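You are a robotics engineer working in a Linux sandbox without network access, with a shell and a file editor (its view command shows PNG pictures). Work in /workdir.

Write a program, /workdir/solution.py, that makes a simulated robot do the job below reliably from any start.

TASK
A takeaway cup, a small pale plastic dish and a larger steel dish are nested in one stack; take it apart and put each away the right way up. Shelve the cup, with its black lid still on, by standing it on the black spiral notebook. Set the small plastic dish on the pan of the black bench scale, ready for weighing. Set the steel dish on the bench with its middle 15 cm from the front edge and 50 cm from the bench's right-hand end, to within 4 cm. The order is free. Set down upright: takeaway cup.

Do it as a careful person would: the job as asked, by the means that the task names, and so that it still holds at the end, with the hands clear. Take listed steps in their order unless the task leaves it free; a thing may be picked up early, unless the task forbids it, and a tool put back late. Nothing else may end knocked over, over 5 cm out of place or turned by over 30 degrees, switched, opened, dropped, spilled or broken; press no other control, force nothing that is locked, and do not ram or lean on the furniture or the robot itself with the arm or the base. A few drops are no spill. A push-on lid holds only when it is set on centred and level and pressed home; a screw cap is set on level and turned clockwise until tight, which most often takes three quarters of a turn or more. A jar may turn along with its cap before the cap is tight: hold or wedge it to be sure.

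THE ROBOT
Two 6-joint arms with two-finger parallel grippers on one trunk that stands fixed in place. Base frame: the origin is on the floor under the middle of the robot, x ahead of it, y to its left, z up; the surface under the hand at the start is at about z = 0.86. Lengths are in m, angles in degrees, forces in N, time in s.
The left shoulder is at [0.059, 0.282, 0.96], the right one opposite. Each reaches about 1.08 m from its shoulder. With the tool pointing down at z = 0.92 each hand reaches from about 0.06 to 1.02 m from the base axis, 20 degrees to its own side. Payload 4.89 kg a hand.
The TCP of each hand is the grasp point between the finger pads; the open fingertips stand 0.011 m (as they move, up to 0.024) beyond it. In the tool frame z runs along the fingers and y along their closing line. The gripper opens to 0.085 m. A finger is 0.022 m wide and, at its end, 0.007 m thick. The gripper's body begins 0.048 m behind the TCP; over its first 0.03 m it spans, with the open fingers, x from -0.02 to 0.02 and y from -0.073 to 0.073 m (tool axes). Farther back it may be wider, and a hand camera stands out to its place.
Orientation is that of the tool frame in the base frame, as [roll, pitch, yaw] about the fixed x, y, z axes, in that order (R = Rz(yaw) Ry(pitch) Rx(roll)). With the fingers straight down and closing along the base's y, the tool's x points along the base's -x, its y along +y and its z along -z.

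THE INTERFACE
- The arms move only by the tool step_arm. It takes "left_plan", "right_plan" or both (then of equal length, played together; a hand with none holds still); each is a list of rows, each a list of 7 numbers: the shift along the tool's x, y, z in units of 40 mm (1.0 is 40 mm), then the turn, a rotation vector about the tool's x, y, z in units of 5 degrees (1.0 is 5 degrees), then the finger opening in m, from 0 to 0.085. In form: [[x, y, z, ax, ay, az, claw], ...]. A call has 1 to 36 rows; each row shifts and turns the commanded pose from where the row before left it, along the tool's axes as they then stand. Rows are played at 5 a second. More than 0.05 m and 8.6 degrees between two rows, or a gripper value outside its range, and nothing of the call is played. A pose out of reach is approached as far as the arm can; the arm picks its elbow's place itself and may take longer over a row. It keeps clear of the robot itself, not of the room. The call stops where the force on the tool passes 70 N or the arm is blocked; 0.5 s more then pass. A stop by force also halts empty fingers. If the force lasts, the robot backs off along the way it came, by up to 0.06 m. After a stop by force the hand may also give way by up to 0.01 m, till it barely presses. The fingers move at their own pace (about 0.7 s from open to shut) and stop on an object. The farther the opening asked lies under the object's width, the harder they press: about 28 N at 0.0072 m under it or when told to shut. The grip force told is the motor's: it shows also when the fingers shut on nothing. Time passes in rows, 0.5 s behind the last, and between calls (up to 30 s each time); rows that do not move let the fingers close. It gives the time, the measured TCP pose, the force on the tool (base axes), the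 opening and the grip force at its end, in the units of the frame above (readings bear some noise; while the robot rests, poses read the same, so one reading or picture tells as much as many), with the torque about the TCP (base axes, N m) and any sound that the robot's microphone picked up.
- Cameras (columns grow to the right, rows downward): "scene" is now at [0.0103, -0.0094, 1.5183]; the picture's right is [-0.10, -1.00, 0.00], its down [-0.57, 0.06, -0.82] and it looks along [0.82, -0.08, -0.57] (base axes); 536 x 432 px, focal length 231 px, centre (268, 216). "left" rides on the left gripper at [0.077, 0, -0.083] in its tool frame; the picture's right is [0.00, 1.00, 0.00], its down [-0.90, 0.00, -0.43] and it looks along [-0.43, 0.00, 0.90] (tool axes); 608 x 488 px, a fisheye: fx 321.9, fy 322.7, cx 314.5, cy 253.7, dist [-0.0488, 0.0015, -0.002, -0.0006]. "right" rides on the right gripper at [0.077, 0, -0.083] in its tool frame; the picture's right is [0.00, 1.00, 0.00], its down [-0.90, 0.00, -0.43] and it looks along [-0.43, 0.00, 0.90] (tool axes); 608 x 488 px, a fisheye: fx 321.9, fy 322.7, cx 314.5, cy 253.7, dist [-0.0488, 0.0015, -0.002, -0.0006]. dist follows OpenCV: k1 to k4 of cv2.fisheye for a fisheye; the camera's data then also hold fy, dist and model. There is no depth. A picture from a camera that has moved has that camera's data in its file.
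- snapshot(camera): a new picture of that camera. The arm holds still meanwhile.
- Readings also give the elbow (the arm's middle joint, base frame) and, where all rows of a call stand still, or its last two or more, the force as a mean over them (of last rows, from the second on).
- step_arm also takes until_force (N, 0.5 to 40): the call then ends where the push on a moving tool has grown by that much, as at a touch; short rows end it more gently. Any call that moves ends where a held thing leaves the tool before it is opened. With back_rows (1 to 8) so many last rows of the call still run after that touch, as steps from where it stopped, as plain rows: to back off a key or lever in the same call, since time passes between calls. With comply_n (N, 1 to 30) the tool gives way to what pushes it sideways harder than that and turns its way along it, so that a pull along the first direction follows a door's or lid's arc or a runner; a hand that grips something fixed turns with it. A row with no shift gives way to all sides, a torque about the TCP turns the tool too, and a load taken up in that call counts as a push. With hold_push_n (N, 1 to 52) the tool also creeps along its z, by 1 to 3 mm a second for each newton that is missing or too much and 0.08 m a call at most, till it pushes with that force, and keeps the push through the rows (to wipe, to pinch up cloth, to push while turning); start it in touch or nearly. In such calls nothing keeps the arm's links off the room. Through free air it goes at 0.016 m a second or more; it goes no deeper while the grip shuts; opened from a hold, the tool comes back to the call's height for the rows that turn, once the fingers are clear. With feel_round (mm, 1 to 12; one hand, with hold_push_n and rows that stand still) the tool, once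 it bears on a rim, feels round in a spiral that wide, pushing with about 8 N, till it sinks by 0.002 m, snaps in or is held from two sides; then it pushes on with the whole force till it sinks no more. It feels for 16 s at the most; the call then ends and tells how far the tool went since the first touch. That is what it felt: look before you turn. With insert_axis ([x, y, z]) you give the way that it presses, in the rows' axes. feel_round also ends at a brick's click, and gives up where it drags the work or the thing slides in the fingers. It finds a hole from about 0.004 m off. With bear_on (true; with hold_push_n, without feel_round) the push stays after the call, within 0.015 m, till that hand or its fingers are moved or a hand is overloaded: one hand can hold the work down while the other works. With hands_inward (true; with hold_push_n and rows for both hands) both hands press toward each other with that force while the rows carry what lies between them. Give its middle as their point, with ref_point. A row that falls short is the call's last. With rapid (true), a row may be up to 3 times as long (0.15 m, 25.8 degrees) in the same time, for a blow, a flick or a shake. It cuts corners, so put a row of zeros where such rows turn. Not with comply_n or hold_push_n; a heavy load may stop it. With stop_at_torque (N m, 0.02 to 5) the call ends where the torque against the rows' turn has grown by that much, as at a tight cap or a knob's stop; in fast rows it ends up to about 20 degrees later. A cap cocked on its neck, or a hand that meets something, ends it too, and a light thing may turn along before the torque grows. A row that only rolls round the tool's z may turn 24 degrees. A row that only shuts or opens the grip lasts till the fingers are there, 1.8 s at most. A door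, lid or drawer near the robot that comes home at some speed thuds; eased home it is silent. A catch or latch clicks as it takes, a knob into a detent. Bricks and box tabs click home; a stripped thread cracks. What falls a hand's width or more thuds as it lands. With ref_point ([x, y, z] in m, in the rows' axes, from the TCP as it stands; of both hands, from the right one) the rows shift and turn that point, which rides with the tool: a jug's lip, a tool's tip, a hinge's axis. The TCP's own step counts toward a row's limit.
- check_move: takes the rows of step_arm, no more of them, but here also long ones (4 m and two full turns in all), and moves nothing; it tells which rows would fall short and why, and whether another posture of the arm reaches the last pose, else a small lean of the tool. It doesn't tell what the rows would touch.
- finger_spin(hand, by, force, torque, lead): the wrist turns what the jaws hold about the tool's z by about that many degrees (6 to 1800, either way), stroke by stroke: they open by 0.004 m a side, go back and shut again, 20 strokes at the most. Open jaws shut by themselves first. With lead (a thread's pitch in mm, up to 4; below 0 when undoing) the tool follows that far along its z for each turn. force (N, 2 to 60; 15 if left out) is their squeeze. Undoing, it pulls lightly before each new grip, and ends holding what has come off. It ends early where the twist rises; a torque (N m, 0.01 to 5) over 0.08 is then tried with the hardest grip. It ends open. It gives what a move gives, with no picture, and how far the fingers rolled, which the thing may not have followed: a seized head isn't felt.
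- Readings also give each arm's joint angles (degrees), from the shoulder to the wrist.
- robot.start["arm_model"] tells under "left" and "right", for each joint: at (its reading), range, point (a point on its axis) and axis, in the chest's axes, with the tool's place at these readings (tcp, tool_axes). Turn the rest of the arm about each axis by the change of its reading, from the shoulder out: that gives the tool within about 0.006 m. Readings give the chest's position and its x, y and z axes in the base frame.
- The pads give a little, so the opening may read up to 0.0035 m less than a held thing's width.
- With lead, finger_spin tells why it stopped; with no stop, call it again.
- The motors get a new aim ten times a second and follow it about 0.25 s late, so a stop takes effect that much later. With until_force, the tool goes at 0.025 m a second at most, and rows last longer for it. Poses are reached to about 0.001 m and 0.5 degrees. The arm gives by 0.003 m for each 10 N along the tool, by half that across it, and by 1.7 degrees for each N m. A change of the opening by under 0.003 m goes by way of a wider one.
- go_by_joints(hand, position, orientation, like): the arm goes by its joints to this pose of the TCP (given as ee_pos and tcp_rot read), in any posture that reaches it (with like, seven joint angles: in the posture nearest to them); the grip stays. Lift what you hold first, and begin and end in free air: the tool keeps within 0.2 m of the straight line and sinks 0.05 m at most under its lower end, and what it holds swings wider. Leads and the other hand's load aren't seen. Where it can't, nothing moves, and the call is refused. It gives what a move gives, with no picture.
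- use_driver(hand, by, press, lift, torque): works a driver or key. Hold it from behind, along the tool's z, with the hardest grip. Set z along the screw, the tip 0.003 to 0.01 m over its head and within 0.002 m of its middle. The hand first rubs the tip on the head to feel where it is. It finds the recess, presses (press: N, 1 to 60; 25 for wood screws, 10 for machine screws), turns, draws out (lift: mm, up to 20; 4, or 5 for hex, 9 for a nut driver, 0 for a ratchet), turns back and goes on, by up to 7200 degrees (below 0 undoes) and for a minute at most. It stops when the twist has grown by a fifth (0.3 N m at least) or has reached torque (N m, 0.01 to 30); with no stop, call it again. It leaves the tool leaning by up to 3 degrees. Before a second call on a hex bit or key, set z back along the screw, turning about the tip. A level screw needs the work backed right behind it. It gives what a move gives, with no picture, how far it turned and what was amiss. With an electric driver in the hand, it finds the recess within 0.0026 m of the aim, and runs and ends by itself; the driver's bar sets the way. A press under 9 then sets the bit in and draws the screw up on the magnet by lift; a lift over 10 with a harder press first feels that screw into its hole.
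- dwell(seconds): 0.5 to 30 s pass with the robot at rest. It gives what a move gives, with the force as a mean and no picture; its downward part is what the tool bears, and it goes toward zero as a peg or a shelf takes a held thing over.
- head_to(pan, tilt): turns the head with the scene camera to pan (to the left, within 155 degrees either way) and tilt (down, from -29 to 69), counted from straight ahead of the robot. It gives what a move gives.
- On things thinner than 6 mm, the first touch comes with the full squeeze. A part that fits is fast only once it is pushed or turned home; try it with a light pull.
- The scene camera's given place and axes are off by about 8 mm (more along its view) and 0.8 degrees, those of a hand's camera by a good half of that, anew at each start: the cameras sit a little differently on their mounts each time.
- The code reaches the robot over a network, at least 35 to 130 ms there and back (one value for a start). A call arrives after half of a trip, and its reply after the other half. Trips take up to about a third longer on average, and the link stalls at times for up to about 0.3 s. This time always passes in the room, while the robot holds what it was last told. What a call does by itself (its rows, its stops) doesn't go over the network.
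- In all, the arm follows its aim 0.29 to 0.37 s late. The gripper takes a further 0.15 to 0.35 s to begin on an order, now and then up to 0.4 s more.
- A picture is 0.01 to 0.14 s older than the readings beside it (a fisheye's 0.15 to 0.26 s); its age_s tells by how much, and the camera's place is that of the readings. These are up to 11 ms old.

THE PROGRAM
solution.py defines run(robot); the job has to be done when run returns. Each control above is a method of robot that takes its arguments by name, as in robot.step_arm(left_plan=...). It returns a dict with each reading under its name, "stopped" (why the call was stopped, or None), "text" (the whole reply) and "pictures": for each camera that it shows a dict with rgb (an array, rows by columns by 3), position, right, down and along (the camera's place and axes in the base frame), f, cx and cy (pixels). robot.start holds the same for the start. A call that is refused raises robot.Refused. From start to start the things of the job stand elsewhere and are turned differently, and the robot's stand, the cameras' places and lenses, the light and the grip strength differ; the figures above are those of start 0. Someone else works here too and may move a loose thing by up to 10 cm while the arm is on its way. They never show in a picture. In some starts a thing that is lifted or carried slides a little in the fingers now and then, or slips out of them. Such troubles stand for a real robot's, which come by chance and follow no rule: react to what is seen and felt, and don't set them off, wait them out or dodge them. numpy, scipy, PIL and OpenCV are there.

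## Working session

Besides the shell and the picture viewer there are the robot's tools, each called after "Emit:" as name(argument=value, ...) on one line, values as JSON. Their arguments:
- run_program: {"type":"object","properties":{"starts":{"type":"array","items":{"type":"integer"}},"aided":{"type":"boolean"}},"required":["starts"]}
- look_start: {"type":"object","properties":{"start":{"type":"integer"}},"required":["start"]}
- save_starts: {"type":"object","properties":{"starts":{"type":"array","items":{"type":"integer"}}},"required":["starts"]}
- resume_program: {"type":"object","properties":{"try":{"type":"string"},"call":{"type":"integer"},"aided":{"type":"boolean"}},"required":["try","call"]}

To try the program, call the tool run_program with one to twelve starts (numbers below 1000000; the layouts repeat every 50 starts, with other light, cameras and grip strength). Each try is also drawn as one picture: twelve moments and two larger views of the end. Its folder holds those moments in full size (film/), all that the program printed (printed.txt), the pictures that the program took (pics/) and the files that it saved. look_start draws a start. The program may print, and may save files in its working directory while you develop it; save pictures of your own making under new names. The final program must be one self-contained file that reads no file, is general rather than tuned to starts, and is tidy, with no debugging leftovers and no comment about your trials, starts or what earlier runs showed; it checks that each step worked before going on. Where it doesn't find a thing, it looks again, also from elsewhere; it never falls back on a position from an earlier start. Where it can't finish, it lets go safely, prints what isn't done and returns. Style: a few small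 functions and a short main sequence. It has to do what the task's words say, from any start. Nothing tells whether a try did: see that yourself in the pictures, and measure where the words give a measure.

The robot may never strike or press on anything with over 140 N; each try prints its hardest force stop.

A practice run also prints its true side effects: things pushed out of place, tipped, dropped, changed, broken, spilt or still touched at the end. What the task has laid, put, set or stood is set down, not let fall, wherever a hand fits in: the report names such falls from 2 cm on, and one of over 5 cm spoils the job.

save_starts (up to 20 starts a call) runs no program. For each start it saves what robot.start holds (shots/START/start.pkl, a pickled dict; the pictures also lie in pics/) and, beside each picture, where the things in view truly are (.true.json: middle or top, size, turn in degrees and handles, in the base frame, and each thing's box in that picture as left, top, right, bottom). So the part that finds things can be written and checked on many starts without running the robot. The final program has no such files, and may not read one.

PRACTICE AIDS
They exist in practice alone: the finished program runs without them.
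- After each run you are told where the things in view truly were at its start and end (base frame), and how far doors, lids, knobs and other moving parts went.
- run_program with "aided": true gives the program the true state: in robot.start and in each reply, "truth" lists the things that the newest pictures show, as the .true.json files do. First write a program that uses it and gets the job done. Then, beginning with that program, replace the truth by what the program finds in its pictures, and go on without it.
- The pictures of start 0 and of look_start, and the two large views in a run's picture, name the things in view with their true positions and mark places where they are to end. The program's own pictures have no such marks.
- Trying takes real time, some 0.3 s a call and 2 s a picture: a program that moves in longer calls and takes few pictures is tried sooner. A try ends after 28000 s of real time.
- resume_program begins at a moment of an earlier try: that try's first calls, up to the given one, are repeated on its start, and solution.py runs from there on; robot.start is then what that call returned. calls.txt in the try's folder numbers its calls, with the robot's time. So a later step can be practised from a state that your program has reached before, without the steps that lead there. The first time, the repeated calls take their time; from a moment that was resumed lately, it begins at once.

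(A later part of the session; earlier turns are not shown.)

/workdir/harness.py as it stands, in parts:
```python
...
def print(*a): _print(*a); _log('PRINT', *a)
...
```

```bash
cd /workdir && cat solution.py
```

```text
"""Takes the nested stack apart: cup onto the notebook, plastic dish onto the scale, steel dish onto its spot.

Things are found by fitting their outlines to the hand cameras' pictures. A pose is a place
in the base frame followed by a rotation vector; lengths are in metres.
"""
import copy
import itertools
from collections import namedtuple

import cv2
import numpy as np
from scipy.optimize import least_squares
from scipy.spatial.transform import Rotation

BENCH, SHELF = 0.86, 1.386  # heights of their tops
FREE_DEPTH = 0.32  # this far behind the bench's front edge a hand still passes the shelf
STEEL_SPOT = np.array([0.15, 0.50, 0.0])  # from the bench's front right corner
LEVEL = 0.1  # a dish seen to lean less (radians) stands level
CUP_DIP = 27  # degrees that the fingers point downward when they hold the cup
OPEN = 0.085
ATTEMPTS = 9


class Trouble(Exception):
    """A step did not go as meant."""


# Geometry

def at(point, z):
    return np.array([point[0], point[1], z])


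def turn(rotvec):
    return Rotation.from_rotvec(rotvec).as_matrix()


def unit(vectors):
    return vectors / np.linalg.norm(vectors, axis=-1, keepdims=True)


def apart(a, b):
    return np.linalg.norm(a[:3] - b[:3])


def pointing(heading, dip):
    """Tool axes with the fingers toward heading and down by dip (degrees), the camera on top."""
    return Rotation.from_euler("xyz", [180, dip - 90, heading], degrees=True).as_matrix()


def grid(middle, reach, cell):
    """A level square of points round middle; the first index runs along x."""
    steps = np.arange(-round(reach / cell), round(reach / cell) + 1) * cell
    return np.stack(np.meshgrid(steps, steps, [0.0], indexing="ij"), -1)[:, :, 0] + middle


def ring(radius, z=0.0, count=48):
    angles = np.arange(count) * 2 * np.pi / count
    return np.c_[radius * np.cos(angles), radius * np.sin(angles), np.full(count, z)]


def frame(middle, half, grow, count=12):
    """Points along the four sides of a level rectangle, each side moved outward by grow."""
    steps = np.linspace(-1, 1, 2 * count + 1)[1::2]
    sides = [(s * (half[0] + grow), t * half[1], 0) for s in (-1, 1) for t in steps]
    ends = [(t * half[0], s * (half[1] + grow), 0) for s in (-1, 1) for t in steps]
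    return np.array(sides + ends) + middle


# The things. An outline is two matching sets of points, on the darker and the lighter side of a thing's edges.

def groove(radius, z, gap, count):
    return [np.vstack([ring(radius + step, z, count) for step in (-off, off)]) for off in (0, gap + 0.001)]


def cup_outline(gap, sight):
    """The lid's edge and groove and, on the side that the camera faces, the bands on the wall."""
    behind = (sight @ ring(1).T + 0.038 > -0.55 * sight[:, 2:])[..., None]  # there the raised top hides the skirt
    edges = [np.where(behind, ring(0.031 + step, 0.013), ring(0.038 + step, -0.002)) for step in (-gap, gap)]
    lines = [np.tile(line, (len(sight), 1, 1)) for line in groove(0.0235, 0.012, gap, 16)]
    walls = [np.vstack([ring(0.035 + z / 8, z) for z in levels]) for levels in ((-0.02, -0.049), (-0.032, -0.036))]
    faced = (unit(sight) @ unit(walls[0] * [1, 1, 0]).T < -0.5)[..., None]
    return np.concatenate([edges, lines, [np.where(faced, wall, np.nan) for wall in walls]], 2)


def plastic_outline(gap, _):
    return groove(0.0485, 0, 1.5 * gap, 48)[::-1]


def steel_outline(gap, _):
    return np.hstack([[ring(0.074 - gap), ring(0.074 + gap)], groove(0.062, -0.028, gap, 32)])


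def notebook_outline(gap, _):
    return [frame(0, (0.105, 0.074), step) for step in (-gap, gap)]


def scale_outline(gap, _):
    return [np.vstack([frame((-0.015, 0, -0.003), (0.0788, 0.0635), step),
                       *(frame((-0.078, key, 0), (0.007, 0.012), -step, 2) for key in (-0.03, 0.03))])
            for step in (-gap / 2, gap / 2)]


def corner_outline(gap, _):
    along = np.arange(0.01, 0.46, 0.01)
    return [np.array([(t, step, 0) for t in along[:35]] + [(step, t, 0) for t in along]) for step in (-gap, gap)]


# heights and turns (degrees) are searched in steps of cell; play is the further freedom in height, lean and turn;
# least is the match needed. A shiny thing's edges may be dark or light.
Thing = namedtuple("Thing", "name outline heights turns cell play least shiny", defaults=[False])
CUP = Thing("cup", cup_outline, (0.932, 0.95, 1.465), (0,), 0.004, (0.012, 0, 0), 0.39)
PLASTIC = Thing("plastic dish", plastic_outline, (0.882, 0.896, 0.911, 0.924), (0,), 0.004, (0.02, 0.6, 0), 0.47)
STEEL = Thing("steel dish", steel_outline, (0.902,), (0,), 0.003, (0.004, 0.1, 0), 0.45, shiny=True)
NOTEBOOK = Thing("notebook", notebook_outline, (1.399,), range(0, 180, 8), 0.008, (0, 0, 0.12), 0.5)
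SCALE = Thing("scale", scale_outline, (0.889,), range(-30, 31, 10), 0.006, (0, 0, 0.14), 0.57)
CORNER = Thing("bench corner", corner_outline, (BENCH,), (0,), 0.007, (0, 0, 0.05), 0.65)

# foot is the way from a thing's outline down to its base; widths are what the shut fingers may read on it.
Grip = namedtuple("Grip", "opening approach lift foot widths")
GRIPS = {CUP: Grip(OPEN, 0.08, 0.06, 0.072, (0.045, 0.072)),
         PLASTIC: Grip(0.016, 0.04, 0.043, 0.022, (0.002, 0.012)),
         STEEL: Grip(0.025, 0.04, 0.018, 0.042, (0.002, 0.012))}


# Seeing

class View:
    """A hand camera's picture, read at points of the base frame."""

    def __init__(self, picture, place, tool, width, mount):
        self.shot = picture, place, tool, width
        axes = np.array([picture[k] for k in ("right", "down", "along")]).T
        self.eye = picture["position"] + axes @ mount[:3]
        self.axes = axes @ turn(mount[3:])
        self.colour = np.log(cv2.GaussianBlur(picture["rgb"].astype(np.float32), (0, 0), 0.7) + 10)
        self.shade = self.colour.mean(2)
        rows, cols = np.indices(self.shade.shape)
        self.clear = np.float32(np.hypot(cols - picture["cx"], rows - picture["cy"]) < 0.98 * picture["f"])
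        for part in hand_parts(width):
            hull = cv2.convexHull(self.pixels(place + part @ tool.T).round().astype(np.int32))
            cv2.fillConvexPoly(self.clear, hull, 0)
            cv2.polylines(self.clear, [hull], True, 0, 9)

    def pixels(self, points):
        lens = self.shot[0]
        x, y, z = np.moveaxis(np.float32((points - self.eye) @ self.axes), -1, 0)
        off = np.hypot(x, y) + 1e-9
        angle = np.minimum(np.arctan2(off, z), 1.6)
        bent = angle * np.polyval([*lens["dist"][::-1], 1], angle ** 2) / off
        return np.float32(np.stack([lens["cx"] + lens["f"] * x * bent, lens["cy"] + lens["fy"] * y * bent], -1))

    def read(self, points, image=None):
        """The log brightness at a 2-D array of points; NaN where they are out of sight."""
        where = self.pixels(points)
        values = cv2.remap(self.shade if image is None else image, where, None, cv2.INTER_LINEAR)
        values[cv2.remap(self.clear, where, None, cv2.INTER_LINEAR) < 0.99] = np.nan
        return values

    def likeness(self, sample):
        """This view, shaded by how near its colours come to that at the sample points."""
        off = self.colour - np.nanmedian(self.read(sample[None], self.colour), (0, 1))
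        view = copy.copy(self)
        view.shade = np.exp(-((off[..., 0] - off[..., 2]) / 0.07) ** 2 - (off.mean(2) / 0.5) ** 2)
        return view


def hand_parts(width):
    """Yields the corners (tool frame) of what blocks the camera's view: palm, fingers and a cup between them."""
    yield np.array(list(itertools.product((0, 0.036), (-0.04, 0.04), (-0.06, -0.08))))
    inner, tip = width / 2, 0.024 - 1.8 * width ** 2
    pad = (inner, tip), (inner + 0.010, tip), (inner + 0.018, tip - 0.04), (inner, tip - 0.04)
    links = (inner, tip - 0.036), (inner + 0.033, tip - 0.042), (0.075, -0.07), (0.0, -0.08)
    for side, (profile, top) in itertools.product((-1, 1), ((pad, 0.012), (links, 0.02))):
        yield np.array([(x, side * y, z) for x in (-0.012, top) for y, z in profile])
    if GRIPS[CUP].widths[0] < width < GRIPS[CUP].widths[1]:
        yield np.vstack([ring(0.046, 0.026), ring(0.036, 0.048)]) @ pointing(0, CUP_DIP)


def matched_points(views):
    """Yields, for each pair of views, the places on a level plane where both see the same details."""
    plane = grid(at(np.mean([view.eye for view in views], 0) + [0.15, 0, 0], BENCH + 0.015), 0.4, 0.001)
    flat, seen = [], []
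    for view in views:
        shade = view.read(plane)
        seen.append(cv2.erode(np.uint8(np.isfinite(shade)), np.ones((31, 31))))
        shade = np.nan_to_num(shade, nan=np.nanmedian(shade))
        flat.append(np.uint8(np.clip(128 + 110 * (shade - cv2.GaussianBlur(shade, (0, 0), 15)), 0, 255)))
    for a, b in itertools.permutations(range(len(views)), 2):
        here = cv2.goodFeaturesToTrack(flat[a], 200, 0.02, 7, mask=seen[a] & seen[b], blockSize=7)
        if here is not None:
            there, ok, misfit = cv2.calcOpticalFlowPyrLK(flat[a], flat[b], here, None, winSize=(15, 15))
            back = cv2.calcOpticalFlowPyrLK(flat[b], flat[a], there, None, winSize=(15, 15))[0]
            good = (ok > 0) & (misfit < 12) & (np.linalg.norm(back - here, axis=2) < 0.4)
            yield [(views[k], plane[0, 0] + cells[good] @ [[0, 0.001, 0], [0.001, 0, 0]])
                   for k, cells in ((a, here), (b, there))]


def fit_mount(views):
    """The camera's shift and turn on its mount that make the sight lines to the same details meet."""
    pairs = list(matched_points(views))

    def gaps(mount):
        found = [mount * [10, 10, 10, 5, 5, 5]]
        for pair in pairs:
            eyes = [view.eye + view.axes @ mount[:3] for view, _ in pair]
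            rays = [(points - view.eye) @ view.axes @ turn(-mount[3:]) @ view.axes.T for view, points in pair]
            found.append(unit(np.cross(*rays)) @ (eyes[0] - eyes[1]) * 1000)
        return np.concatenate(found)

    mount = np.zeros(6)
    for scale in (3.0, 0.3):
        mount = least_squares(gaps, mount, loss="cauchy", f_scale=scale, x_scale=0.005).x
    if np.sum(np.abs(gaps(mount)) < 0.5) < 60:
        raise Trouble("too few details to calibrate a hand camera")
    return mount


def match(views, thing, poses, gap):
    """How well the thing's outline follows edges in the views at each pose; 1 at best."""
    axes = turn(-poses[:, 3:])
    steps = []
    for view in views:
        outline = thing.outline(gap, poses[:, :3] - view.eye)
        dark, light = (view.read(poses[:, None, :3] + points @ axes) for points in outline)
        steps.append(light - dark)
    steps = np.tanh(np.hstack(steps) / (0.12 if thing.shiny else 0.2))
    if thing.shiny:
        steps = steps * np.roll(steps, 1, 1)
    return np.nansum(steps, 1) / np.maximum(np.isfinite(steps).sum(1), 0.6 * steps.shape[1])


def refine(views, thing, pose):
    """The best match within the thing's play round the pose, and its pose; by differential evolution."""
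    random = np.random.default_rng(0)
    height, lean, spin = thing.play
    play = np.array([2.4 * thing.cell, 2.4 * thing.cell, height, lean, lean, spin])
    poses = pose + random.normal(0, 0.4, (1000, 6)) * play
    for _ in range(14):
        scores = match(views, thing, poses, thing.cell / 2)
        best = poses[np.argsort(-scores)[:40]]
        a, b, c = random.choice(best, (3, 300))
        poses = np.vstack([best, a + 0.6 * (b - c)]).clip(pose - play, pose + play)
    return scores.max(), best[0]


def locate(views, thing, near, reach):
    """The pose of the thing within reach of near, as the views show it."""
    places = grid(at(near, 0), reach, thing.cell).reshape(-1, 3)
    poses = np.vstack([np.pad(places, ((0, 0), (0, 3))) + [0, 0, z, 0, 0, np.radians(spin)]
                       for z in thing.heights if abs(z - near[2]) < 0.3 for spin in thing.turns])
    parts = np.array_split(poses, len(poses) // 2000 + 1)
    scores = np.concatenate([match(views, thing, part, thing.cell) for part in parts])
    found = []
    for _ in range(3):
        best = poses[np.argmax(scores)]
        found.append(refine(views, thing, best))
        scores[np.linalg.norm(poses[:, :2] - best[:2], axis=1) < 0.015] = -1
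    score, pose = max(found, key=lambda candidate: candidate[0])
    if score < thing.least:
        raise Trouble(f"the {thing.name} is not to be seen")
    return pose


# Moving

class Arm:
    def __init__(self, robot, hand, rest):
        self.robot, self.hand, self.rest = robot, hand, rest
        self.opening = OPEN
        self.mount = np.zeros(6)
        self.free_x = np.inf
        self.note(robot.start)

    def note(self, reply):
        self.place = np.array(reply[self.hand + "_ee_pos"])
        self.tool = Rotation.from_euler("xyz", reply[self.hand + "_tcp_rot"], degrees=True).as_matrix()
        self.width = reply[self.hand + "_width"]

    def play(self, place, tool, shares, **options):
        """Plays rows that end at these shares of the straight way to the pose; tells why they stopped, if they did."""
        shift, spin = self.tool.T @ (place - self.place), Rotation.from_matrix(self.tool.T @ tool).as_rotvec()
        rows = [(np.r_[turn(-spin * a) @ shift / 0.04, np.degrees(spin) / 5] * (b - a)).tolist() + [self.opening]
                for a, b in zip(shares, shares[1:])]
        for first in range(0, len(rows), 36):
            try:
                reply = self.robot.step_arm(**{self.hand + "_plan": rows[first:first + 36]}, **options)
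            except self.robot.Refused as refusal:
                return f"refused: {refusal}"
            self.note(reply)
            if reply["stopped"]:
                return reply["stopped"]
        return None

    def move(self, place, tool):
        angle = np.degrees(Rotation.from_matrix(self.tool.T @ tool).magnitude())
        count = 4 + int(max(apart(place, self.place) / 0.03, angle / 5))
        stopped = self.play(place, tool, np.r_[np.sin(np.linspace(0, np.pi / 2, count)) ** 2, 1, 1])
        if stopped or apart(place, self.place) > 0.02:
            raise Trouble(stopped or f"the {self.hand} hand did not get there")

    def touch(self, place, step, force):
        """Goes slowly toward the place until something pushes back."""
        self.play(place, self.tool, np.linspace(0, 1, 2 + int(apart(place, self.place) / step)), until_force=force)

    def grip(self, opening):
        self.opening = opening
        self.play(self.place, self.tool, np.zeros(6))

    def holds(self, thing):
        return self.opening == 0 and GRIPS[thing].widths[0] < self.width < GRIPS[thing].widths[1]

    def off_shelf(self, place):
        """A place over the shelf, drawn back to before its front edge."""
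        way = pointing(shelf_heading(place), 0)[:, 2]
        return place - way * max(place[0] - self.free_x, 0) / way[0]

    def travel(self, place, tool):
        """Moves to the pose, round the shelf where that lies between."""
        if self.place[2] > SHELF > place[2]:
            self.move(self.off_shelf(self.place), self.tool)
        if self.place[2] < SHELF < place[2]:
            self.move(self.off_shelf(place), tool)
        self.move(place, tool)

    def look(self):
        picture = self.robot.snapshot(camera=self.hand)["pictures"][self.hand]
        return View(picture, self.place, self.tool, self.width, self.mount)


def shelf_heading(place):
    """The heading (degrees) in which the right hand reaches over the shelf with its wrist clear of the edge."""
    return np.clip(np.degrees(np.arctan2(place[1] + 0.42, place[0] - 0.06)) + 13, 15, 50)


def viewpoint(arm, thing, place):
    """The hand's pose for a look at the thing, if that is at the place."""
    if place[2] > SHELF:
        tool, above = pointing(shelf_heading(place), CUP_DIP), at(place, SHELF + 0.14)
        return (above - 0.18 * at(tool[:, 2], 0) if thing is CUP else arm.off_shelf(above)), tool
    if thing is CUP:
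        return at(place, BENCH + 0.2) + [0.04, -0.11, 0], pointing(110, 45)
    return at(place, BENCH + 0.155) + [0.03, 0, 0], pointing(180, 90)


def hold(thing, pose, side):
    """The hand's pose on the thing: round the cup under its lid, or on a dish's left (side 1) or right (-1) wall."""
    if thing is CUP:
        return pose[:3] - [0, 0, 0.029], pointing(shelf_heading(pose) if pose[2] > SHELF else 110, CUP_DIP)
    radius, above, flare = (0.046, 0.012, 0) if thing is PLASTIC else (0.074, 0.003, np.radians(20))
    lean = turn(pose[3:]) if np.linalg.norm(pose[3:]) > LEVEL else np.eye(3)
    return pose[:3] + lean @ [0, side * radius, above], lean @ turn([-side * flare, 0, 0]) @ pointing(180, 90)


# The job. seen holds the pose at which each thing was last seen or left.

def calibrate(arm, y):
    """Fits the hand camera's mount to views of the bench from several sides, and returns these views."""
    views = [arm.look()]
    stands = (0.48, 1.12, 235, 90), (0.48, 1.1, 125, 90), (0.48, 1.08, 180, 110), (0.4, 1.08, 180, 70)
    for x, z, heading, dip in stands:
        arm.move(np.array([x, y, z]), pointing(heading, dip))
        views.append(arm.look())
    arm.move(*arm.rest)
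    arm.mount = fit_mount([View(*view.shot, np.zeros(6)) for view in views])
    return [View(*view.shot, arm.mount) for view in views]


def survey(seen, left, right, attempt):
    """Finds the bench's corner, the stack and the scale; the notebook is to be sought on the shelf above."""
    y = 0.16 + 0.05 * (attempt % 3)
    left_views, right_views = calibrate(left, y), calibrate(right, -y)
    seen[CUP] = seen[PLASTIC] = seen[STEEL] = locate(right_views, CUP, [0.45, -0.1, BENCH], 0.3)
    stack = at(seen[CUP], BENCH)
    bench_views = [view.likeness(stack + ring(0.12)) for view in right_views]
    seen[CORNER] = locate(bench_views, CORNER, stack - [0.3, 0.3, 0], 0.3)
    seen[SCALE] = locate(left_views, SCALE, seen[CORNER][:3] + [0.45, 0.6, 0], 0.25)
    seen[NOTEBOOK] = at(seen[CORNER], SHELF) + [0.55, 0.2, 0.01]
    right.free_x = seen[CORNER][0] + FREE_DEPTH
    return True


def spot(arm, thing, place):
    """The thing's pose from two looks at the place."""
    views = []
    for side in (-0.03, 0.03):
        arm.travel(*viewpoint(arm, thing, place + [0, side, 0]))
        views.append(arm.look())
    return locate(views, thing, place, 0.25)


def find(seen, arm, thing):
    """Looks for the thing where it was, then round about; once more from close by if it turns up off to a side."""
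    arm.opening = OPEN
    for place in seen[thing][:3] + [(0, 0, 0), (0, -0.08, 0), (-0.08, 0, 0), (0.05, 0.05, 0)]:
        try:
            pose = spot(arm, thing, place)
            seen[thing] = pose if apart(pose, place) < 0.06 else spot(arm, thing, pose[:3])
            return
        except Trouble as trouble:
            print(f"{trouble}; looking again")
    raise Trouble(f"the {thing.name} was not found")


def goal(seen, thing, support):
    """The pose that the thing is to end in."""
    place = seen[support][:3] + [0, 0, GRIPS[thing].foot]
    if support is CORNER:
        place += turn(seen[CORNER][3:]) @ STEEL_SPOT
    if support is NOTEBOOK:
        place[0] -= np.clip(place[0] - min(seen[CORNER][0] + 0.62, 0.89), 0, 0.03)  # its near part, if it lies far back
    return np.r_[place, 0, 0, 0]


def pick_up(arm, thing, place):
    """Closes in on the thing from the approach pose, grips it and lifts it."""
    arm.touch(place, 0.005, 4)
    if apart(arm.place, place) > 0.007:
        raise Trouble(f"the fingers met something on their way to the {thing.name}")
    arm.grip(0.0)
    if not arm.holds(thing):
        raise Trouble(f"the fingers did not close on the {thing.name}")
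    arm.move(arm.place + [0, 0, GRIPS[thing].lift], arm.tool)
    if not arm.holds(thing):
        raise Trouble(f"the {thing.name} slipped out as it was lifted")


def carry(arm, thing, place, tool):
    """Brings the held thing to just over the hand's place; on the bench by way of its free front strip."""
    over = place + [0, 0, 0.02]
    if max(arm.place[2], over[2]) < SHELF:
        lane, level = min(arm.place[0], over[0]), max(arm.place[2], over[2])
        for stop in np.array([[lane, arm.place[1], level], [lane, over[1], level], at(over, level)]):
            if apart(stop, arm.place) > 0.01:
                arm.move(stop, tool)
    arm.travel(over, tool)
    if not arm.holds(thing):
        raise Trouble(f"the {thing.name} slipped out")


def follow(seen, arm, thing, support, side):
    """Carries the thing toward its support until a look from close by shows that this has stayed put."""
    for _ in range(3):
        before = seen[support]
        place, tool = hold(thing, goal(seen, thing, support), side)
        short = 0.16 * unit(at(tool[:, 2], 0)) if thing is CUP else 0  # the cup hides what is right under it
        carry(arm, thing, place - short, tool)
        seen[support] = locate([arm.look()], support, before, 0.13)
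        if apart(seen[support], before) < 0.02:
            return
    raise Trouble(f"the {support.name} was not seen twice in the same place")


def set_down(arm, thing, place, tool):
    carry(arm, thing, place, tool)
    for _ in range(2):
        arm.touch(place - [0, 0, 0.02], 0.002, 4 if thing is STEEL else 3)
        if arm.place[2] < place[2] + 0.007:
            return


def put_back(arm, thing, place, tool, _):
    if arm.holds(thing):
        arm.move(arm.place + [0, 0, 0.01], arm.tool)
        carry(arm, thing, place + [0, 0, GRIPS[thing].lift - 0.02], tool)
        set_down(arm, thing, place, tool)
    return True


def transfer(seen, arm, thing, support, side):
    """Takes the thing to its goal. In trouble it is put back; the hand always ends empty and drawn back."""
    grip, origin = GRIPS[thing], seen[thing]
    place, tool = hold(thing, origin, side)
    arm.opening = grip.opening
    arm.travel(place - grip.approach * tool[:, 2], tool)
    if apart(locate([arm.look()], thing, origin, 0.03), origin) > 0.01:
        raise Trouble(f"the {thing.name} is not where it was")
    try:
        pick_up(arm, thing, place)
        if support is not CORNER:
            follow(seen, arm, thing, support, side)
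        set_down(arm, thing, *hold(thing, goal(seen, thing, support), side))
    except Trouble:
        persist(put_back, arm, thing, place, tool)
        raise
    finally:
        left_at = arm.place + arm.tool @ tool.T @ (origin[:3] - place)
        on_shelf = left_at[2] > SHELF and left_at[0] > arm.free_x + 0.06
        seen[thing] = at(left_at, (SHELF if on_shelf else BENCH) + grip.foot)
        arm.grip(grip.opening)
        arm.move(arm.place - grip.approach * arm.tool[:, 2], arm.tool)


def free_side(seen, thing, attempt):
    """A side of the dish at which the fingers clear the steel dish's rim; where both do, they take turns."""
    offset = seen[thing][:2] - seen[STEEL][:2]
    sides = [s for s in (1, -1) if abs(np.linalg.norm(offset + [0, s * 0.046]) - 0.074) > 0.024] or [1, -1]
    return sides[attempt // 3 % len(sides)]


def put_away(seen, arm, thing, support, tolerance, attempt):
    """True if the thing is seen at its goal; else it is taken there, to be checked at the next attempt."""
    if support is not CORNER:
        find(seen, arm, support)
    find(seen, arm, thing)
    if apart(seen[thing], goal(seen, thing, support)) < tolerance:
        return True
    transfer(seen, arm, thing, support, free_side(seen, thing, attempt))
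    return False


def withdraw(arm, _):
    arm.travel(*arm.rest)
    return True


def persist(step, *arguments):
    """Repeats the step until it tells that it is done."""
    for attempt in range(ATTEMPTS):
        try:
            if step(*arguments, attempt):
                return True
        except Trouble as trouble:
            print(trouble)
    return False


def run(robot):
    left = Arm(robot, "left", rest=(np.array([0.42, 0.4, 1.02]), pointing(180, 90)))
    right = Arm(robot, "right", rest=(np.array([0.42, -0.45, 1.2]), pointing(110, 60)))
    jobs = [(right, CUP, NOTEBOOK, 0.025), (left, PLASTIC, SCALE, 0.008), (left, STEEL, CORNER, 0.015)]
    seen, done = {}, {}
    if persist(survey, seen, left, right):
        for arm, thing, support, tolerance in jobs * 2:  # the second round sees that all is still in place
            done[thing] = persist(put_away, seen, arm, thing, support, tolerance)
            astray = apart(seen[thing], goal(seen, thing, support)) > 0.05  # it may then lie on the dishes
            if not persist(withdraw, arm) or astray:
                break
    for thing in GRIPS:
        if not done.get(thing):
            print(f"Not done: the {thing.name} was not seen in its place.")
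```

View /workdir/runs/014_start41/film.png

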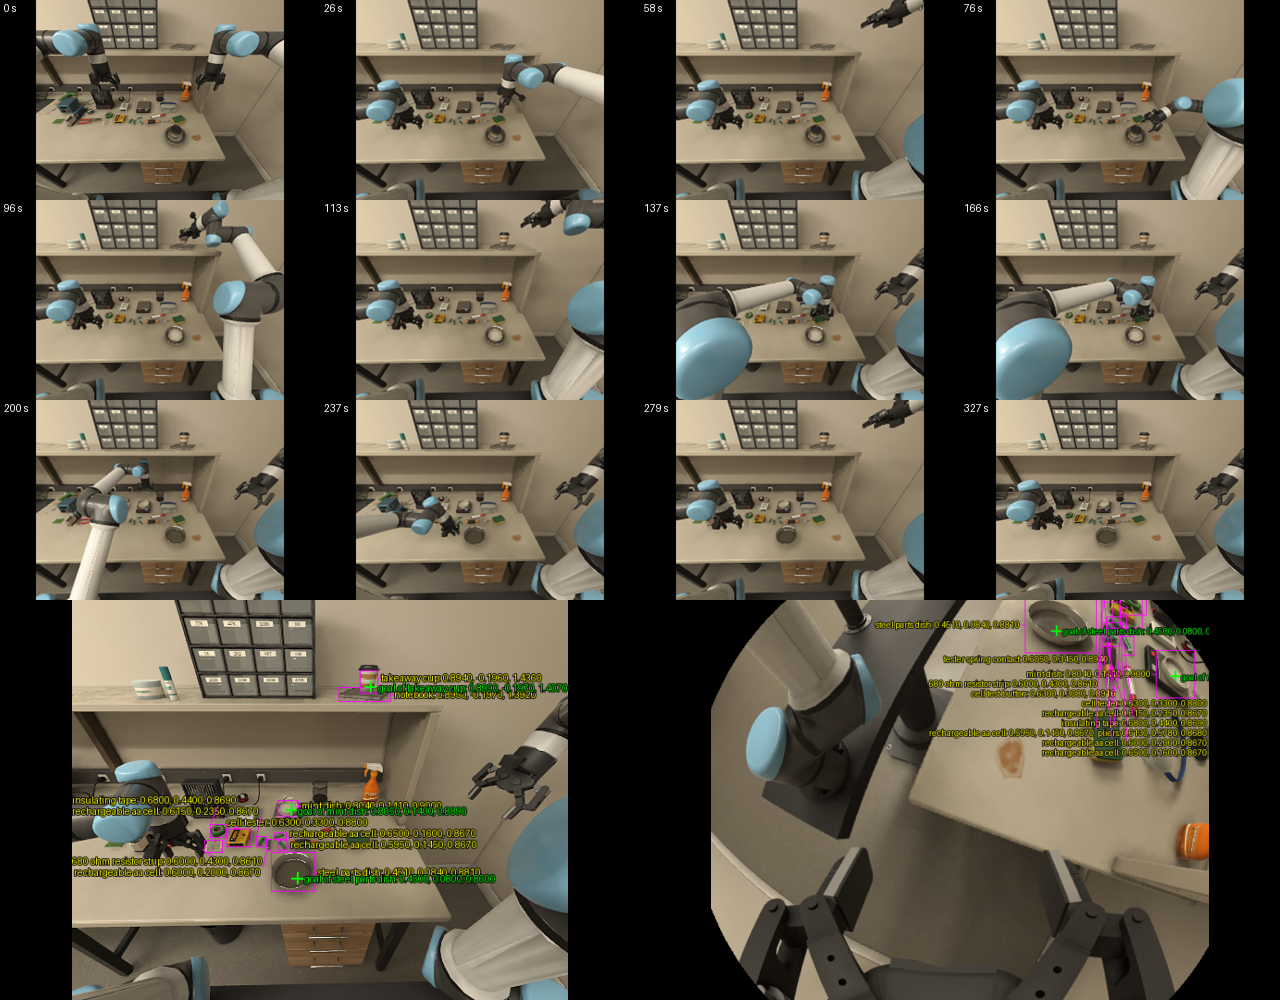

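```bash
cd /workdir && ls runs/014_start41 && head -5 runs/014_start41/calls.txt && wc -l runs/014_start41/calls.txt
```

```text
calls.txt
film
film.png
pics
printed.txt
solution.py
1 0.1 s snapshot
2 3.9 s step_arm
3 4.0 s snapshot
4 10.0 s step_arm
5 10.1 s snapshot
153 runs/014_start41/calls.txt
```

Emit:
run_program(starts=[45,46,47,48,49])

```text
start 45: the program ran to its end; ended at 272 s after 126 calls; force stops 0; side effects: none; picture: runs/015_start45/film.png
truly, at the start (base frame, m): takeaway cup middle [0.4, -0.07, 0.915], turned -90.0 degrees; notebook middle [0.804, -0.167, 1.392], turned 120.0 degrees; mint dish middle [0.4, -0.07, 0.885], turned -90.0 degrees; scale pan top [0.755, 0.19, 0.889], turned -90.0 degrees; steel parts dish middle [0.4, -0.07, 0.881], turned -90.0 degrees; lab bench top top [0.4, 0.4, 0.86], turned -90.0 degrees; cell test button middle [0.58, 0.358, 0.891], slid to -0.0 (shut 0.0, open 0.002); tester spring contact middle [0.555, 0.395, 0.894], slid to -0.0 (shut 0.0, open 0.005); 220 ohm resistor strip middle [0.83, 0.299, 1.399], turned -90.0 degrees; lid middle [0.402, -0.07, 0.955], turned -90.0 degrees; rechargeable aa cell middle [0.55, 0.25, 0.867], turned 8.0 degrees; rechargeable aa cell middle [0.565, 0.285, 0.867], turned -18.0 degrees; bottom second small parts cabinet drawer middle [0.835, 0.299, 1.415], slid to 0.0 (shut 0.0, open 0.125); cell tester middle [0.58, 0.38, 0.88], turned -90.0 degrees; rechargeable aa cell middle [0.545, 0.195, 0.867], turned 40.0 degrees; 330 ohm resistor strip middle [0.84, 0.201, 1.399], turned -85.0 degrees
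truly, at the end (base frame, m): takeaway cup middle [0.808, -0.163, 1.436], turned -168.0 degrees; notebook middle [0.804, -0.167, 1.392], turned 120.0 degrees; mint dish middle [0.755, 0.189, 0.9], turned -91.0 degrees; scale pan top [0.755, 0.19, 0.889], turned -90.0 degrees; steel parts dish middle [0.401, 0.137, 0.881], turned -93.0 degrees; lab bench top top [0.4, 0.4, 0.86], turned -90.0 degrees; tester spring contact middle [0.555, 0.395, 0.894], slid to -0.0 (shut 0.0, open 0.005); cell test button middle [0.58, 0.358, 0.891], slid to -0.0 (shut 0.0, open 0.002); cell tester middle [0.58, 0.38, 0.88], turned -90.0 degrees; 680 ohm resistor strip middle [0.55, 0.48, 0.861], turned -73.0 degrees; rechargeable aa cell middle [0.565, 0.285, 0.867], turned -18.0 degrees; rechargeable aa cell middle [0.55, 0.25, 0.867], turned 8.0 degrees; insulating tape middle [0.63, 0.49, 0.869], turned -90.0 degrees; rechargeable aa cell middle [0.545, 0.195, 0.867], turned 40.0 degrees; rechargeable aa cell middle [0.6, 0.21, 0.867], turned -65.0 degrees; pliers middle [0.563, 0.628, 0.868], turned -80.0 degrees
truly, parts that move: cell test button slides from 0 (shut) to 2 (open) mm: -0 at the start, -0 to -0 on the way, -0 at the end; tester spring contact slides from 0 (shut) to 5 (open) mm: -0 at the start, -0 to -0 on the way, -0 at the end; bottom second small parts cabinet drawer slides from 0 (shut) to 125 (open) mm: 0 at the start, 0 to 0 on the way, 0 at the end; scale tare button slides from 0 (shut) to 2 (open) mm: -0 at the start, -0 to -0 on the way, -0 at the end; scale power button slides from 0 (shut) to 2 (open) mm: -0 at the start, -0 to -0 on the way, -0 at the end; fan rotor turns from 0 (shut) to 360 (open) degrees: 0 at the start, 0 to 0 on the way, 0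 at the end; third right small parts cabinet drawer slides from 0 (shut) to 125 (open) mm: 0 at the start, 0 to 0 on the way, 0 at the end; bottom right small parts cabinet drawer slides from 0 (shut) to 125 (open) mm: 0 at the start, 0 to 0 on the way, 0 at the end

start 46: the program ran to its end; ended at 268 s after 130 calls; force stops 0; side effects: none; picture: runs/015_start46/film.png
truly, at the start (base frame, m): takeaway cup middle [0.4, -0.07, 0.915], turned -90.0 degrees; notebook middle [0.748, -0.202, 1.392], turned -6.0 degrees; mint dish middle [0.4, -0.07, 0.885], turned -90.0 degrees; scale pan top [0.755, 0.19, 0.889], turned -90.0 degrees; steel parts dish middle [0.4, -0.07, 0.881], turned -90.0 degrees; lab bench top top [0.4, 0.4, 0.86], turned -90.0 degrees; cell test button middle [0.58, 0.358, 0.891], slid to -0.0 (shut 0.0, open 0.002); tester spring contact middle [0.555, 0.395, 0.894], slid to -0.0 (shut 0.0, open 0.005); 220 ohm resistor strip middle [0.83, 0.299, 1.399], turned -90.0 degrees; lid middle [0.402, -0.07, 0.955], turned -90.0 degrees; rechargeable aa cell middle [0.55, 0.25, 0.867], turned 8.0 degrees; rechargeable aa cell middle [0.565, 0.285, 0.867], turned -18.0 degrees; bottom second small parts cabinet drawer middle [0.835, 0.299, 1.415], slid to 0.0 (shut 0.0, open 0.125); cell tester middle [0.58, 0.38, 0.88], turned -90.0 degrees; rechargeable aa cell middle [0.545, 0.195, 0.867], turned 40.0 degrees; 330 ohm resistor strip middle [0.84, 0.201, 1.399], turned -85.0 degrees
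truly, at the end (base frame, m): takeaway cup middle [0.753, -0.203, 1.436], turned -169.0 degrees; notebook middle [0.748, -0.202, 1.392], turned -6.0 degrees; mint dish middle [0.755, 0.19, 0.9], turned -91.0 degrees; scale pan top [0.755, 0.19, 0.889], turned -90.0 degrees; steel parts dish middle [0.403, 0.138, 0.881], turned -91.0 degrees; lab bench top top [0.4, 0.4, 0.86], turned -90.0 degrees; tester spring contact middle [0.555, 0.395, 0.894], slid to -0.0 (shut 0.0, open 0.005); cell test button middle [0.58, 0.358, 0.891], slid to -0.0 (shut 0.0, open 0.002); cell tester middle [0.58, 0.38, 0.88], turned -90.0 degrees; 680 ohm resistor strip middle [0.55, 0.48, 0.861], turned -73.0 degrees; rechargeable aa cell middle [0.565, 0.285, 0.867], turned -18.0 degrees; rechargeable aa cell middle [0.55, 0.25, 0.867], turned 8.0 degrees; insulating tape middle [0.63, 0.49, 0.869], turned -90.0 degrees; rechargeable aa cell middle [0.545, 0.195, 0.867], turned 40.0 degrees; rechargeable aa cell middle [0.6, 0.21, 0.867], turned -65.0 degrees; pliers middle [0.563, 0.628, 0.868], turned -80.0 degrees
truly, parts that move: cell test button slides from 0 (shut) to 2 (open) mm: -0 at the start, -0 to -0 on the way, -0 at the end; tester spring contact slides from 0 (shut) to 5 (open) mm: -0 at the start, -0 to -0 on the way, -0 at the end; bottom second small parts cabinet drawer slides from 0 (shut) to 125 (open) mm: 0 at the start, 0 to 0 on the way, 0 at the end; scale tare button slides from 0 (shut) to 2 (open) mm: -0 at the start, -0 to -0 on the way, -0 at the end; scale power button slides from 0 (shut) to 2 (open) mm: -0 at the start, -0 to -0 on the way, -0 at the end; fan rotor turns from 0 (shut) to 360 (open) degrees: 0 at the start, 0 to 0 on the way, 0 at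 the end; third right small parts cabinet drawer slides from 0 (shut) to 125 (open) mm: 0 at the start, 0 to 0 on the way, 0 at the end; bottom right small parts cabinet drawer slides from 0 (shut) to 125 (open) mm: 0 at the start, 0 to 0 on the way, 0 at the end

start 47: the program ran to its end; ended at 283 s after 141 calls; force stops 0; side effects: none; picture: runs/015_start47/film.png
truly, at the start (base frame, m): takeaway cup middle [0.45, -0.12, 0.915], turned -90.0 degrees; notebook middle [0.847, -0.332, 1.392], turned 52.0 degrees; mint dish middle [0.45, -0.12, 0.885], turned -90.0 degrees; scale pan top [0.805, 0.14, 0.889], turned -90.0 degrees; steel parts dish middle [0.45, -0.12, 0.881], turned -90.0 degrees; lab bench top top [0.45, 0.35, 0.86], turned -90.0 degrees; lid middle [0.452, -0.12, 0.955], turned -90.0 degrees; tester spring contact middle [0.605, 0.345, 0.894], slid to -0.0 (shut 0.0, open 0.005); cell test button middle [0.63, 0.308, 0.891], slid to -0.0 (shut 0.0, open 0.002); cell tester middle [0.63, 0.33, 0.88], turned -90.0 degrees; rechargeable aa cell middle [0.615, 0.235, 0.867], turned -18.0 degrees; rechargeable aa cell middle [0.6, 0.2, 0.867], turned 8.0 degrees; sponge middle [0.61, -0.17, 0.876]; rechargeable aa cell middle [0.595, 0.145, 0.867], turned 40.0 degrees; 100 ohm resistor strip middle [0.87, 0.345, 1.399], turned -95.0 degrees; 220 ohm resistor strip middle [0.88, 0.249, 1.399], turned -90.0 degrees
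truly, at the end (base frame, m): takeaway cup middle [0.853, -0.326, 1.436], turned 177.0 degrees; notebook middle [0.847, -0.332, 1.392], turned 53.0 degrees; mint dish middle [0.805, 0.14, 0.9], turned -91.0 degrees; scale pan top [0.805, 0.14, 0.889], turned -90.0 degrees; steel parts dish middle [0.452, 0.086, 0.881], turned -88.0 degrees; lab bench top top [0.45, 0.35, 0.86], turned -90.0 degrees; tester spring contact middle [0.605, 0.345, 0.894], slid to -0.0 (shut 0.0, open 0.005); 680 ohm resistor strip middle [0.6, 0.43, 0.861], turned -73.0 degrees; cell test button middle [0.63, 0.308, 0.891], slid to -0.0 (shut 0.0, open 0.002); cell tester middle [0.63, 0.33, 0.88], turned -90.0 degrees; rechargeable aa cell middle [0.615, 0.235, 0.867], turned -18.0 degrees; insulating tape middle [0.68, 0.44, 0.869], turned -90.0 degrees; pliers middle [0.613, 0.578, 0.868], turned -80.0 degrees; rechargeable aa cell middle [0.6, 0.2, 0.867], turned 8.0 degrees; rechargeable aa cell middle [0.595, 0.145, 0.867], turned 40.0 degrees; rechargeable aa cell middle [0.65, 0.16, 0.867], turned -65.0 degrees
truly, parts that move: tester spring contact slides from 0 (shut) to 5 (open) mm: -0 at the start, -0 to -0 on the way, -0 at the end; cell test button slides from 0 (shut) to 2 (open) mm: -0 at the start, -0 to -0 on the way, -0 at the end; scale power button slides from 0 (shut) to 2 (open) mm: -0 at the start, -0 to -0 on the way, -0 at the end; fume fan switch turns from -12 (shut) to 12 (open) degrees: -12 at the start, -12 to -12 on the way, -12 at the end; scale tare button slides from 0 (shut) to 2 (open) mm: -0 at the start, -0 to -0 on the way, -0 at the end; charger spring contact slides from 0 (shut) to 5 (open) mm: -0 at the start, -0 to -0 on the way, -0 at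 the end
the steel dish is not to be seen

start 48: the program ran to its end; ended at 281 s after 130 calls; force stops 0; side effects: none; picture: runs/015_start48/film.png
truly, at the start (base frame, m): takeaway cup middle [0.45, -0.12, 0.915], turned -90.0 degrees; notebook middle [0.872, -0.324, 1.392], turned -94.0 degrees; mint dish middle [0.45, -0.12, 0.885], turned -90.0 degrees; scale pan top [0.805, 0.14, 0.889], turned -90.0 degrees; steel parts dish middle [0.45, -0.12, 0.881], turned -90.0 degrees; lab bench top top [0.45, 0.35, 0.86], turned -90.0 degrees; lid middle [0.452, -0.12, 0.955], turned -90.0 degrees; cell test button middle [0.63, 0.308, 0.891], slid to -0.0 (shut 0.0, open 0.002); cell tester middle [0.63, 0.33, 0.88], turned -90.0 degrees; rechargeable aa cell middle [0.615, 0.235, 0.867], turned -18.0 degrees; rechargeable aa cell middle [0.6, 0.2, 0.867], turned 8.0 degrees; sponge middle [0.61, -0.17, 0.876]; rechargeable aa cell middle [0.595, 0.145, 0.867], turned 40.0 degrees; rechargeable aa cell middle [0.65, 0.16, 0.867], turned -65.0 degrees; 680 ohm resistor strip middle [0.6, 0.43, 0.861], turned -73.0 degrees; bottom second small parts cabinet drawer middle [0.885, 0.249, 1.415], slid to 0.0 (shut 0.0, open 0.125)
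truly, at the end (base frame, m): takeaway cup middle [0.873, -0.326, 1.436], turned 179.0 degrees; notebook middle [0.872, -0.324, 1.392], turned -94.0 degrees; mint dish middle [0.805, 0.141, 0.9], turned -91.0 degrees; scale pan top [0.805, 0.14, 0.889], turned -90.0 degrees; steel parts dish middle [0.452, 0.085, 0.881], turned -88.0 degrees; lab bench top top [0.45, 0.35, 0.86], turned -90.0 degrees; tester spring contact middle [0.605, 0.345, 0.894], slid to -0.0 (shut 0.0, open 0.005); 680 ohm resistor strip middle [0.6, 0.43, 0.861], turned -73.0 degrees; cell test button middle [0.63, 0.308, 0.891], slid to -0.0 (shut 0.0, open 0.002); cell tester middle [0.63, 0.33, 0.88], turned -90.0 degrees; rechargeable aa cell middle [0.615, 0.235, 0.867], turned -18.0 degrees; pliers middle [0.613, 0.578, 0.868], turned -80.0 degrees; insulating tape middle [0.68, 0.44, 0.869], turned -90.0 degrees; rechargeable aa cell middle [0.6, 0.2, 0.867], turned 8.0 degrees; rechargeable aa cell middle [0.595, 0.145, 0.867], turned 40.0 degrees; rechargeable aa cell middle [0.65, 0.16, 0.867], turned -65.0 degrees
truly, parts that move: cell test button slides from 0 (shut) to 2 (open) mm: -0 at the start, -0 to -0 on the way, -0 at the end; bottom second small parts cabinet drawer slides from 0 (shut) to 125 (open) mm: 0 at the start, 0 to 0 on the way, 0 at the end; scale power button slides from 0 (shut) to 2 (open) mm: -0 at the start, -0 to -0 on the way, -0 at the end; scale tare button slides from 0 (shut) to 2 (open) mm: -0 at the start, -0 to -0 on the way, -0 at the end; tester spring contact slides from 0 (shut) to 5 (open) mm: -0 at the start, -0 to -0 on the way, -0 at the end; fume fan switch turns from -12 (shut) to 12 (open) degrees: -12 at the start, -12 to -12 on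 the way, -12 at the end; charger spring contact slides from 0 (shut) to 5 (open) mm: -0 at the start, -0 to -0 on the way, -0 at the end

start 49: the program ran to its end; ended at 272 s after 130 calls; force stops 0; side effects: none; picture: runs/015_start49/film.png
truly, at the start (base frame, m): takeaway cup middle [0.45, -0.12, 0.915], turned -90.0 degrees; notebook middle [0.912, -0.209, 1.392], turned -107.0 degrees; mint dish middle [0.45, -0.12, 0.885], turned -90.0 degrees; scale pan top [0.805, 0.14, 0.889], turned -90.0 degrees; steel parts dish middle [0.45, -0.12, 0.881], turned -90.0 degrees; lab bench top top [0.45, 0.35, 0.86], turned -90.0 degrees; lid middle [0.452, -0.12, 0.955], turned -90.0 degrees; tester spring contact middle [0.605, 0.345, 0.894], slid to -0.0 (shut 0.0, open 0.005); cell test button middle [0.63, 0.308, 0.891], slid to -0.0 (shut 0.0, open 0.002); cell tester middle [0.63, 0.33, 0.88], turned -90.0 degrees; rechargeable aa cell middle [0.615, 0.235, 0.867], turned -18.0 degrees; rechargeable aa cell middle [0.6, 0.2, 0.867], turned 8.0 degrees; sponge middle [0.61, -0.17, 0.876]; rechargeable aa cell middle [0.595, 0.145, 0.867], turned 40.0 degrees; 100 ohm resistor strip middle [0.87, 0.345, 1.399], turned -95.0 degrees; 220 ohm resistor strip middle [0.88, 0.249, 1.399], turned -90.0 degrees
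truly, at the end (base frame, m): takeaway cup middle [0.894, -0.21, 1.436], turned -174.0 degrees; notebook middle [0.912, -0.209, 1.392], turned -107.0 degrees; mint dish middle [0.803, 0.141, 0.9], turned -96.0 degrees; scale pan top [0.805, 0.14, 0.889], turned -90.0 degrees; steel parts dish middle [0.451, 0.085, 0.881], turned -91.0 degrees; lab bench top top [0.45, 0.35, 0.86], turned -90.0 degrees; tester spring contact middle [0.605, 0.345, 0.894], slid to -0.0 (shut 0.0, open 0.005); 680 ohm resistor strip middle [0.6, 0.43, 0.861], turned -73.0 degrees; cell test button middle [0.63, 0.308, 0.891], slid to -0.0 (shut 0.0, open 0.002); cell tester middle [0.63, 0.33, 0.88], turned -90.0 degrees; rechargeable aa cell middle [0.615, 0.235, 0.867], turned -18.0 degrees; insulating tape middle [0.68, 0.44, 0.869], turned -90.0 degrees; pliers middle [0.613, 0.578, 0.868], turned -80.0 degrees; rechargeable aa cell middle [0.6, 0.2, 0.867], turned 8.0 degrees; rechargeable aa cell middle [0.595, 0.145, 0.867], turned 40.0 degrees; rechargeable aa cell middle [0.65, 0.16, 0.867], turned -65.0 degrees
truly, parts that move: tester spring contact slides from 0 (shut) to 5 (open) mm: -0 at the start, -0 to -0 on the way, -0 at the end; cell test button slides from 0 (shut) to 2 (open) mm: -0 at the start, -0 to -0 on the way, -0 at the end; scale power button slides from 0 (shut) to 2 (open) mm: -0 at the start, -0 to -0 on the way, -0 at the end; fume fan switch turns from -12 (shut) to 12 (open) degrees: -12 at the start, -12 to -12 on the way, -12 at the end; third right small parts cabinet drawer slides from 0 (shut) to 125 (open) mm: 0 at the start, 0 to 0 on the way, 0 at the end; bottom right small parts cabinet drawer slides from 0 (shut) to 125 (open) mm: 0 at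 the start, 0 to 0 on the way, 0 at the end; second right small parts cabinet drawer slides from 0 (shut) to 125 (open) mm: 0 at the start, 0 to 0 on the way, 0 at the end; scale tare button slides from 0 (shut) to 2 (open) mm: -0 at the start, -0 to -0 on the way, -0 at the end
```

```bash
cd /workdir && ls runs/015_start47/film && python3 - <<'E'
from PIL import Image, ImageDraw
import glob
dirs=sorted(glob.glob('runs/014_start*'))+sorted(glob.glob('runs/015_start*'))
W,H=400,560
sheet=Image.new('RGB',(5*W,3*H))
for i,d in enumerate(dirs):
    fs=sorted(glob.glob(d+'/film/*'))
    fs=[f for f in fs if Image.open(f).size==(536,432)]
    f=fs[11] if len(fs)>11 else fs[-1]
    im=Image.open(f).convert('RGB').crop((170,45,390,353)).resize((W,H),Image.LANCZOS)
    ImageDraw.Draw(im).text((5,5),d,fill='yellow')
    sheet.paste(im,((i%5)*W,(i//5)*H))
sheet.save('ends_sheet.png')
E
for s in 45 46 47 48 49; do echo == $s; cat runs/015_start$s/printed.txt; done; cmp solution.py runs/015_start49/solution.py && cmp solution.py runs/014_start35/solution.py && echo unchanged
```

```text
00_0s.png
01_25s.png
02_38s.png
03_74s.png
04_93s.png
05_115s.png
06_131s.png
07_155s.png
08_186s.png
09_220s.png
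10_247s.png
11_283s.png
== 45
== 46
== 47
the steel dish is not to be seen
== 48
== 49
unchangedTraceback (most recent call last):
  File "<stdin>", line 9, in <module>
IndexError: list index out of range
```

View /workdir/ends_sheet.png

```text
The path /workdir/ends_sheet.png does not exist. Please provide a valid path.
```

```bash
cd /workdir && python3 - <<'E'
from PIL import Image, ImageDraw
import glob
dirs=sorted(glob.glob('runs/014_start*'))+sorted(glob.glob('runs/015_start*'))
W,H=400,560
sheet=Image.new('RGB',(5*W,3*H))
for i,d in enumerate(dirs):
    f=sorted(glob.glob(d+'/film/*'))[-1]
    im=Image.open(f).convert('RGB'); w,h=im.size
    im=im.crop((int(.33*w),int(.08*h),int(.74*w),int(.8*h))).resize((W,H),Image.LANCZOS)
    ImageDraw.Draw(im).text((5,5),d,fill='yellow')
    sheet.paste(im,((i%5)*W,(i//5)*H))
print(w,h)
sheet.save('ends_sheet.png')
E
ls runs/015_start47/pics | tr '\n' ' '
```

```text
640 400
000_left.json 000_left.png 000_right.json 000_right.png 000_scene.json 000_scene.png 001_left.json 001_left.png 003_left.json 003_left.png 006_left.json 006_left.png 008_left.json 008_left.png 011_left.json 011_left.png 013_right.json 013_right.png 016_right.json 016_right.png 019_right.json 019_right.png 021_right.json 021_right.png 024_right.json 024_right.png 029_right.json 029_right.png 031_right.json 031_right.png 034_right.json 034_right.png 036_right.json 036_right.png 040_right.json 040_right.png 042_right.json 042_right.png 045_right.json 045_right.png 053_right.json 053_right.png 061_right.json 061_right.png 063_right.json 063_right.png 065_right.json 065_right.png 068_right.json 068_right.png 073_left.json 073_left.png 076_left.json 076_left.png 078_left.json 078_left.png 081_left.json 081_left.png 083_left.json 083_left.png 092_left.json 092_left.png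 099_left.json 099_left.png 101_left.json 101_left.png 104_left.json 104_left.png 106_left.json 106_left.png 110_left.json 110_left.png 112_left.json 112_left.png 114_left.json 114_left.png 116_left.json 116_left.png 119_left.json 119_left.png 121_left.json 121_left.png 123_left.json 123_left.png 125_left.json 125_left.png 138_left.json 138_left.png 140_left.json 140_left.png 145_right.json 145_right.png 147_right.json 147_right.png 149_right.json 149_right.png 152_right.json 152_right.png 157_left.json 157_left.png 159_left.json 159_left.png 161_left.json 161_left.png 163_left.json 163_left.png 167_left.json 167_left.png 169_left.json 169_left.png 
```

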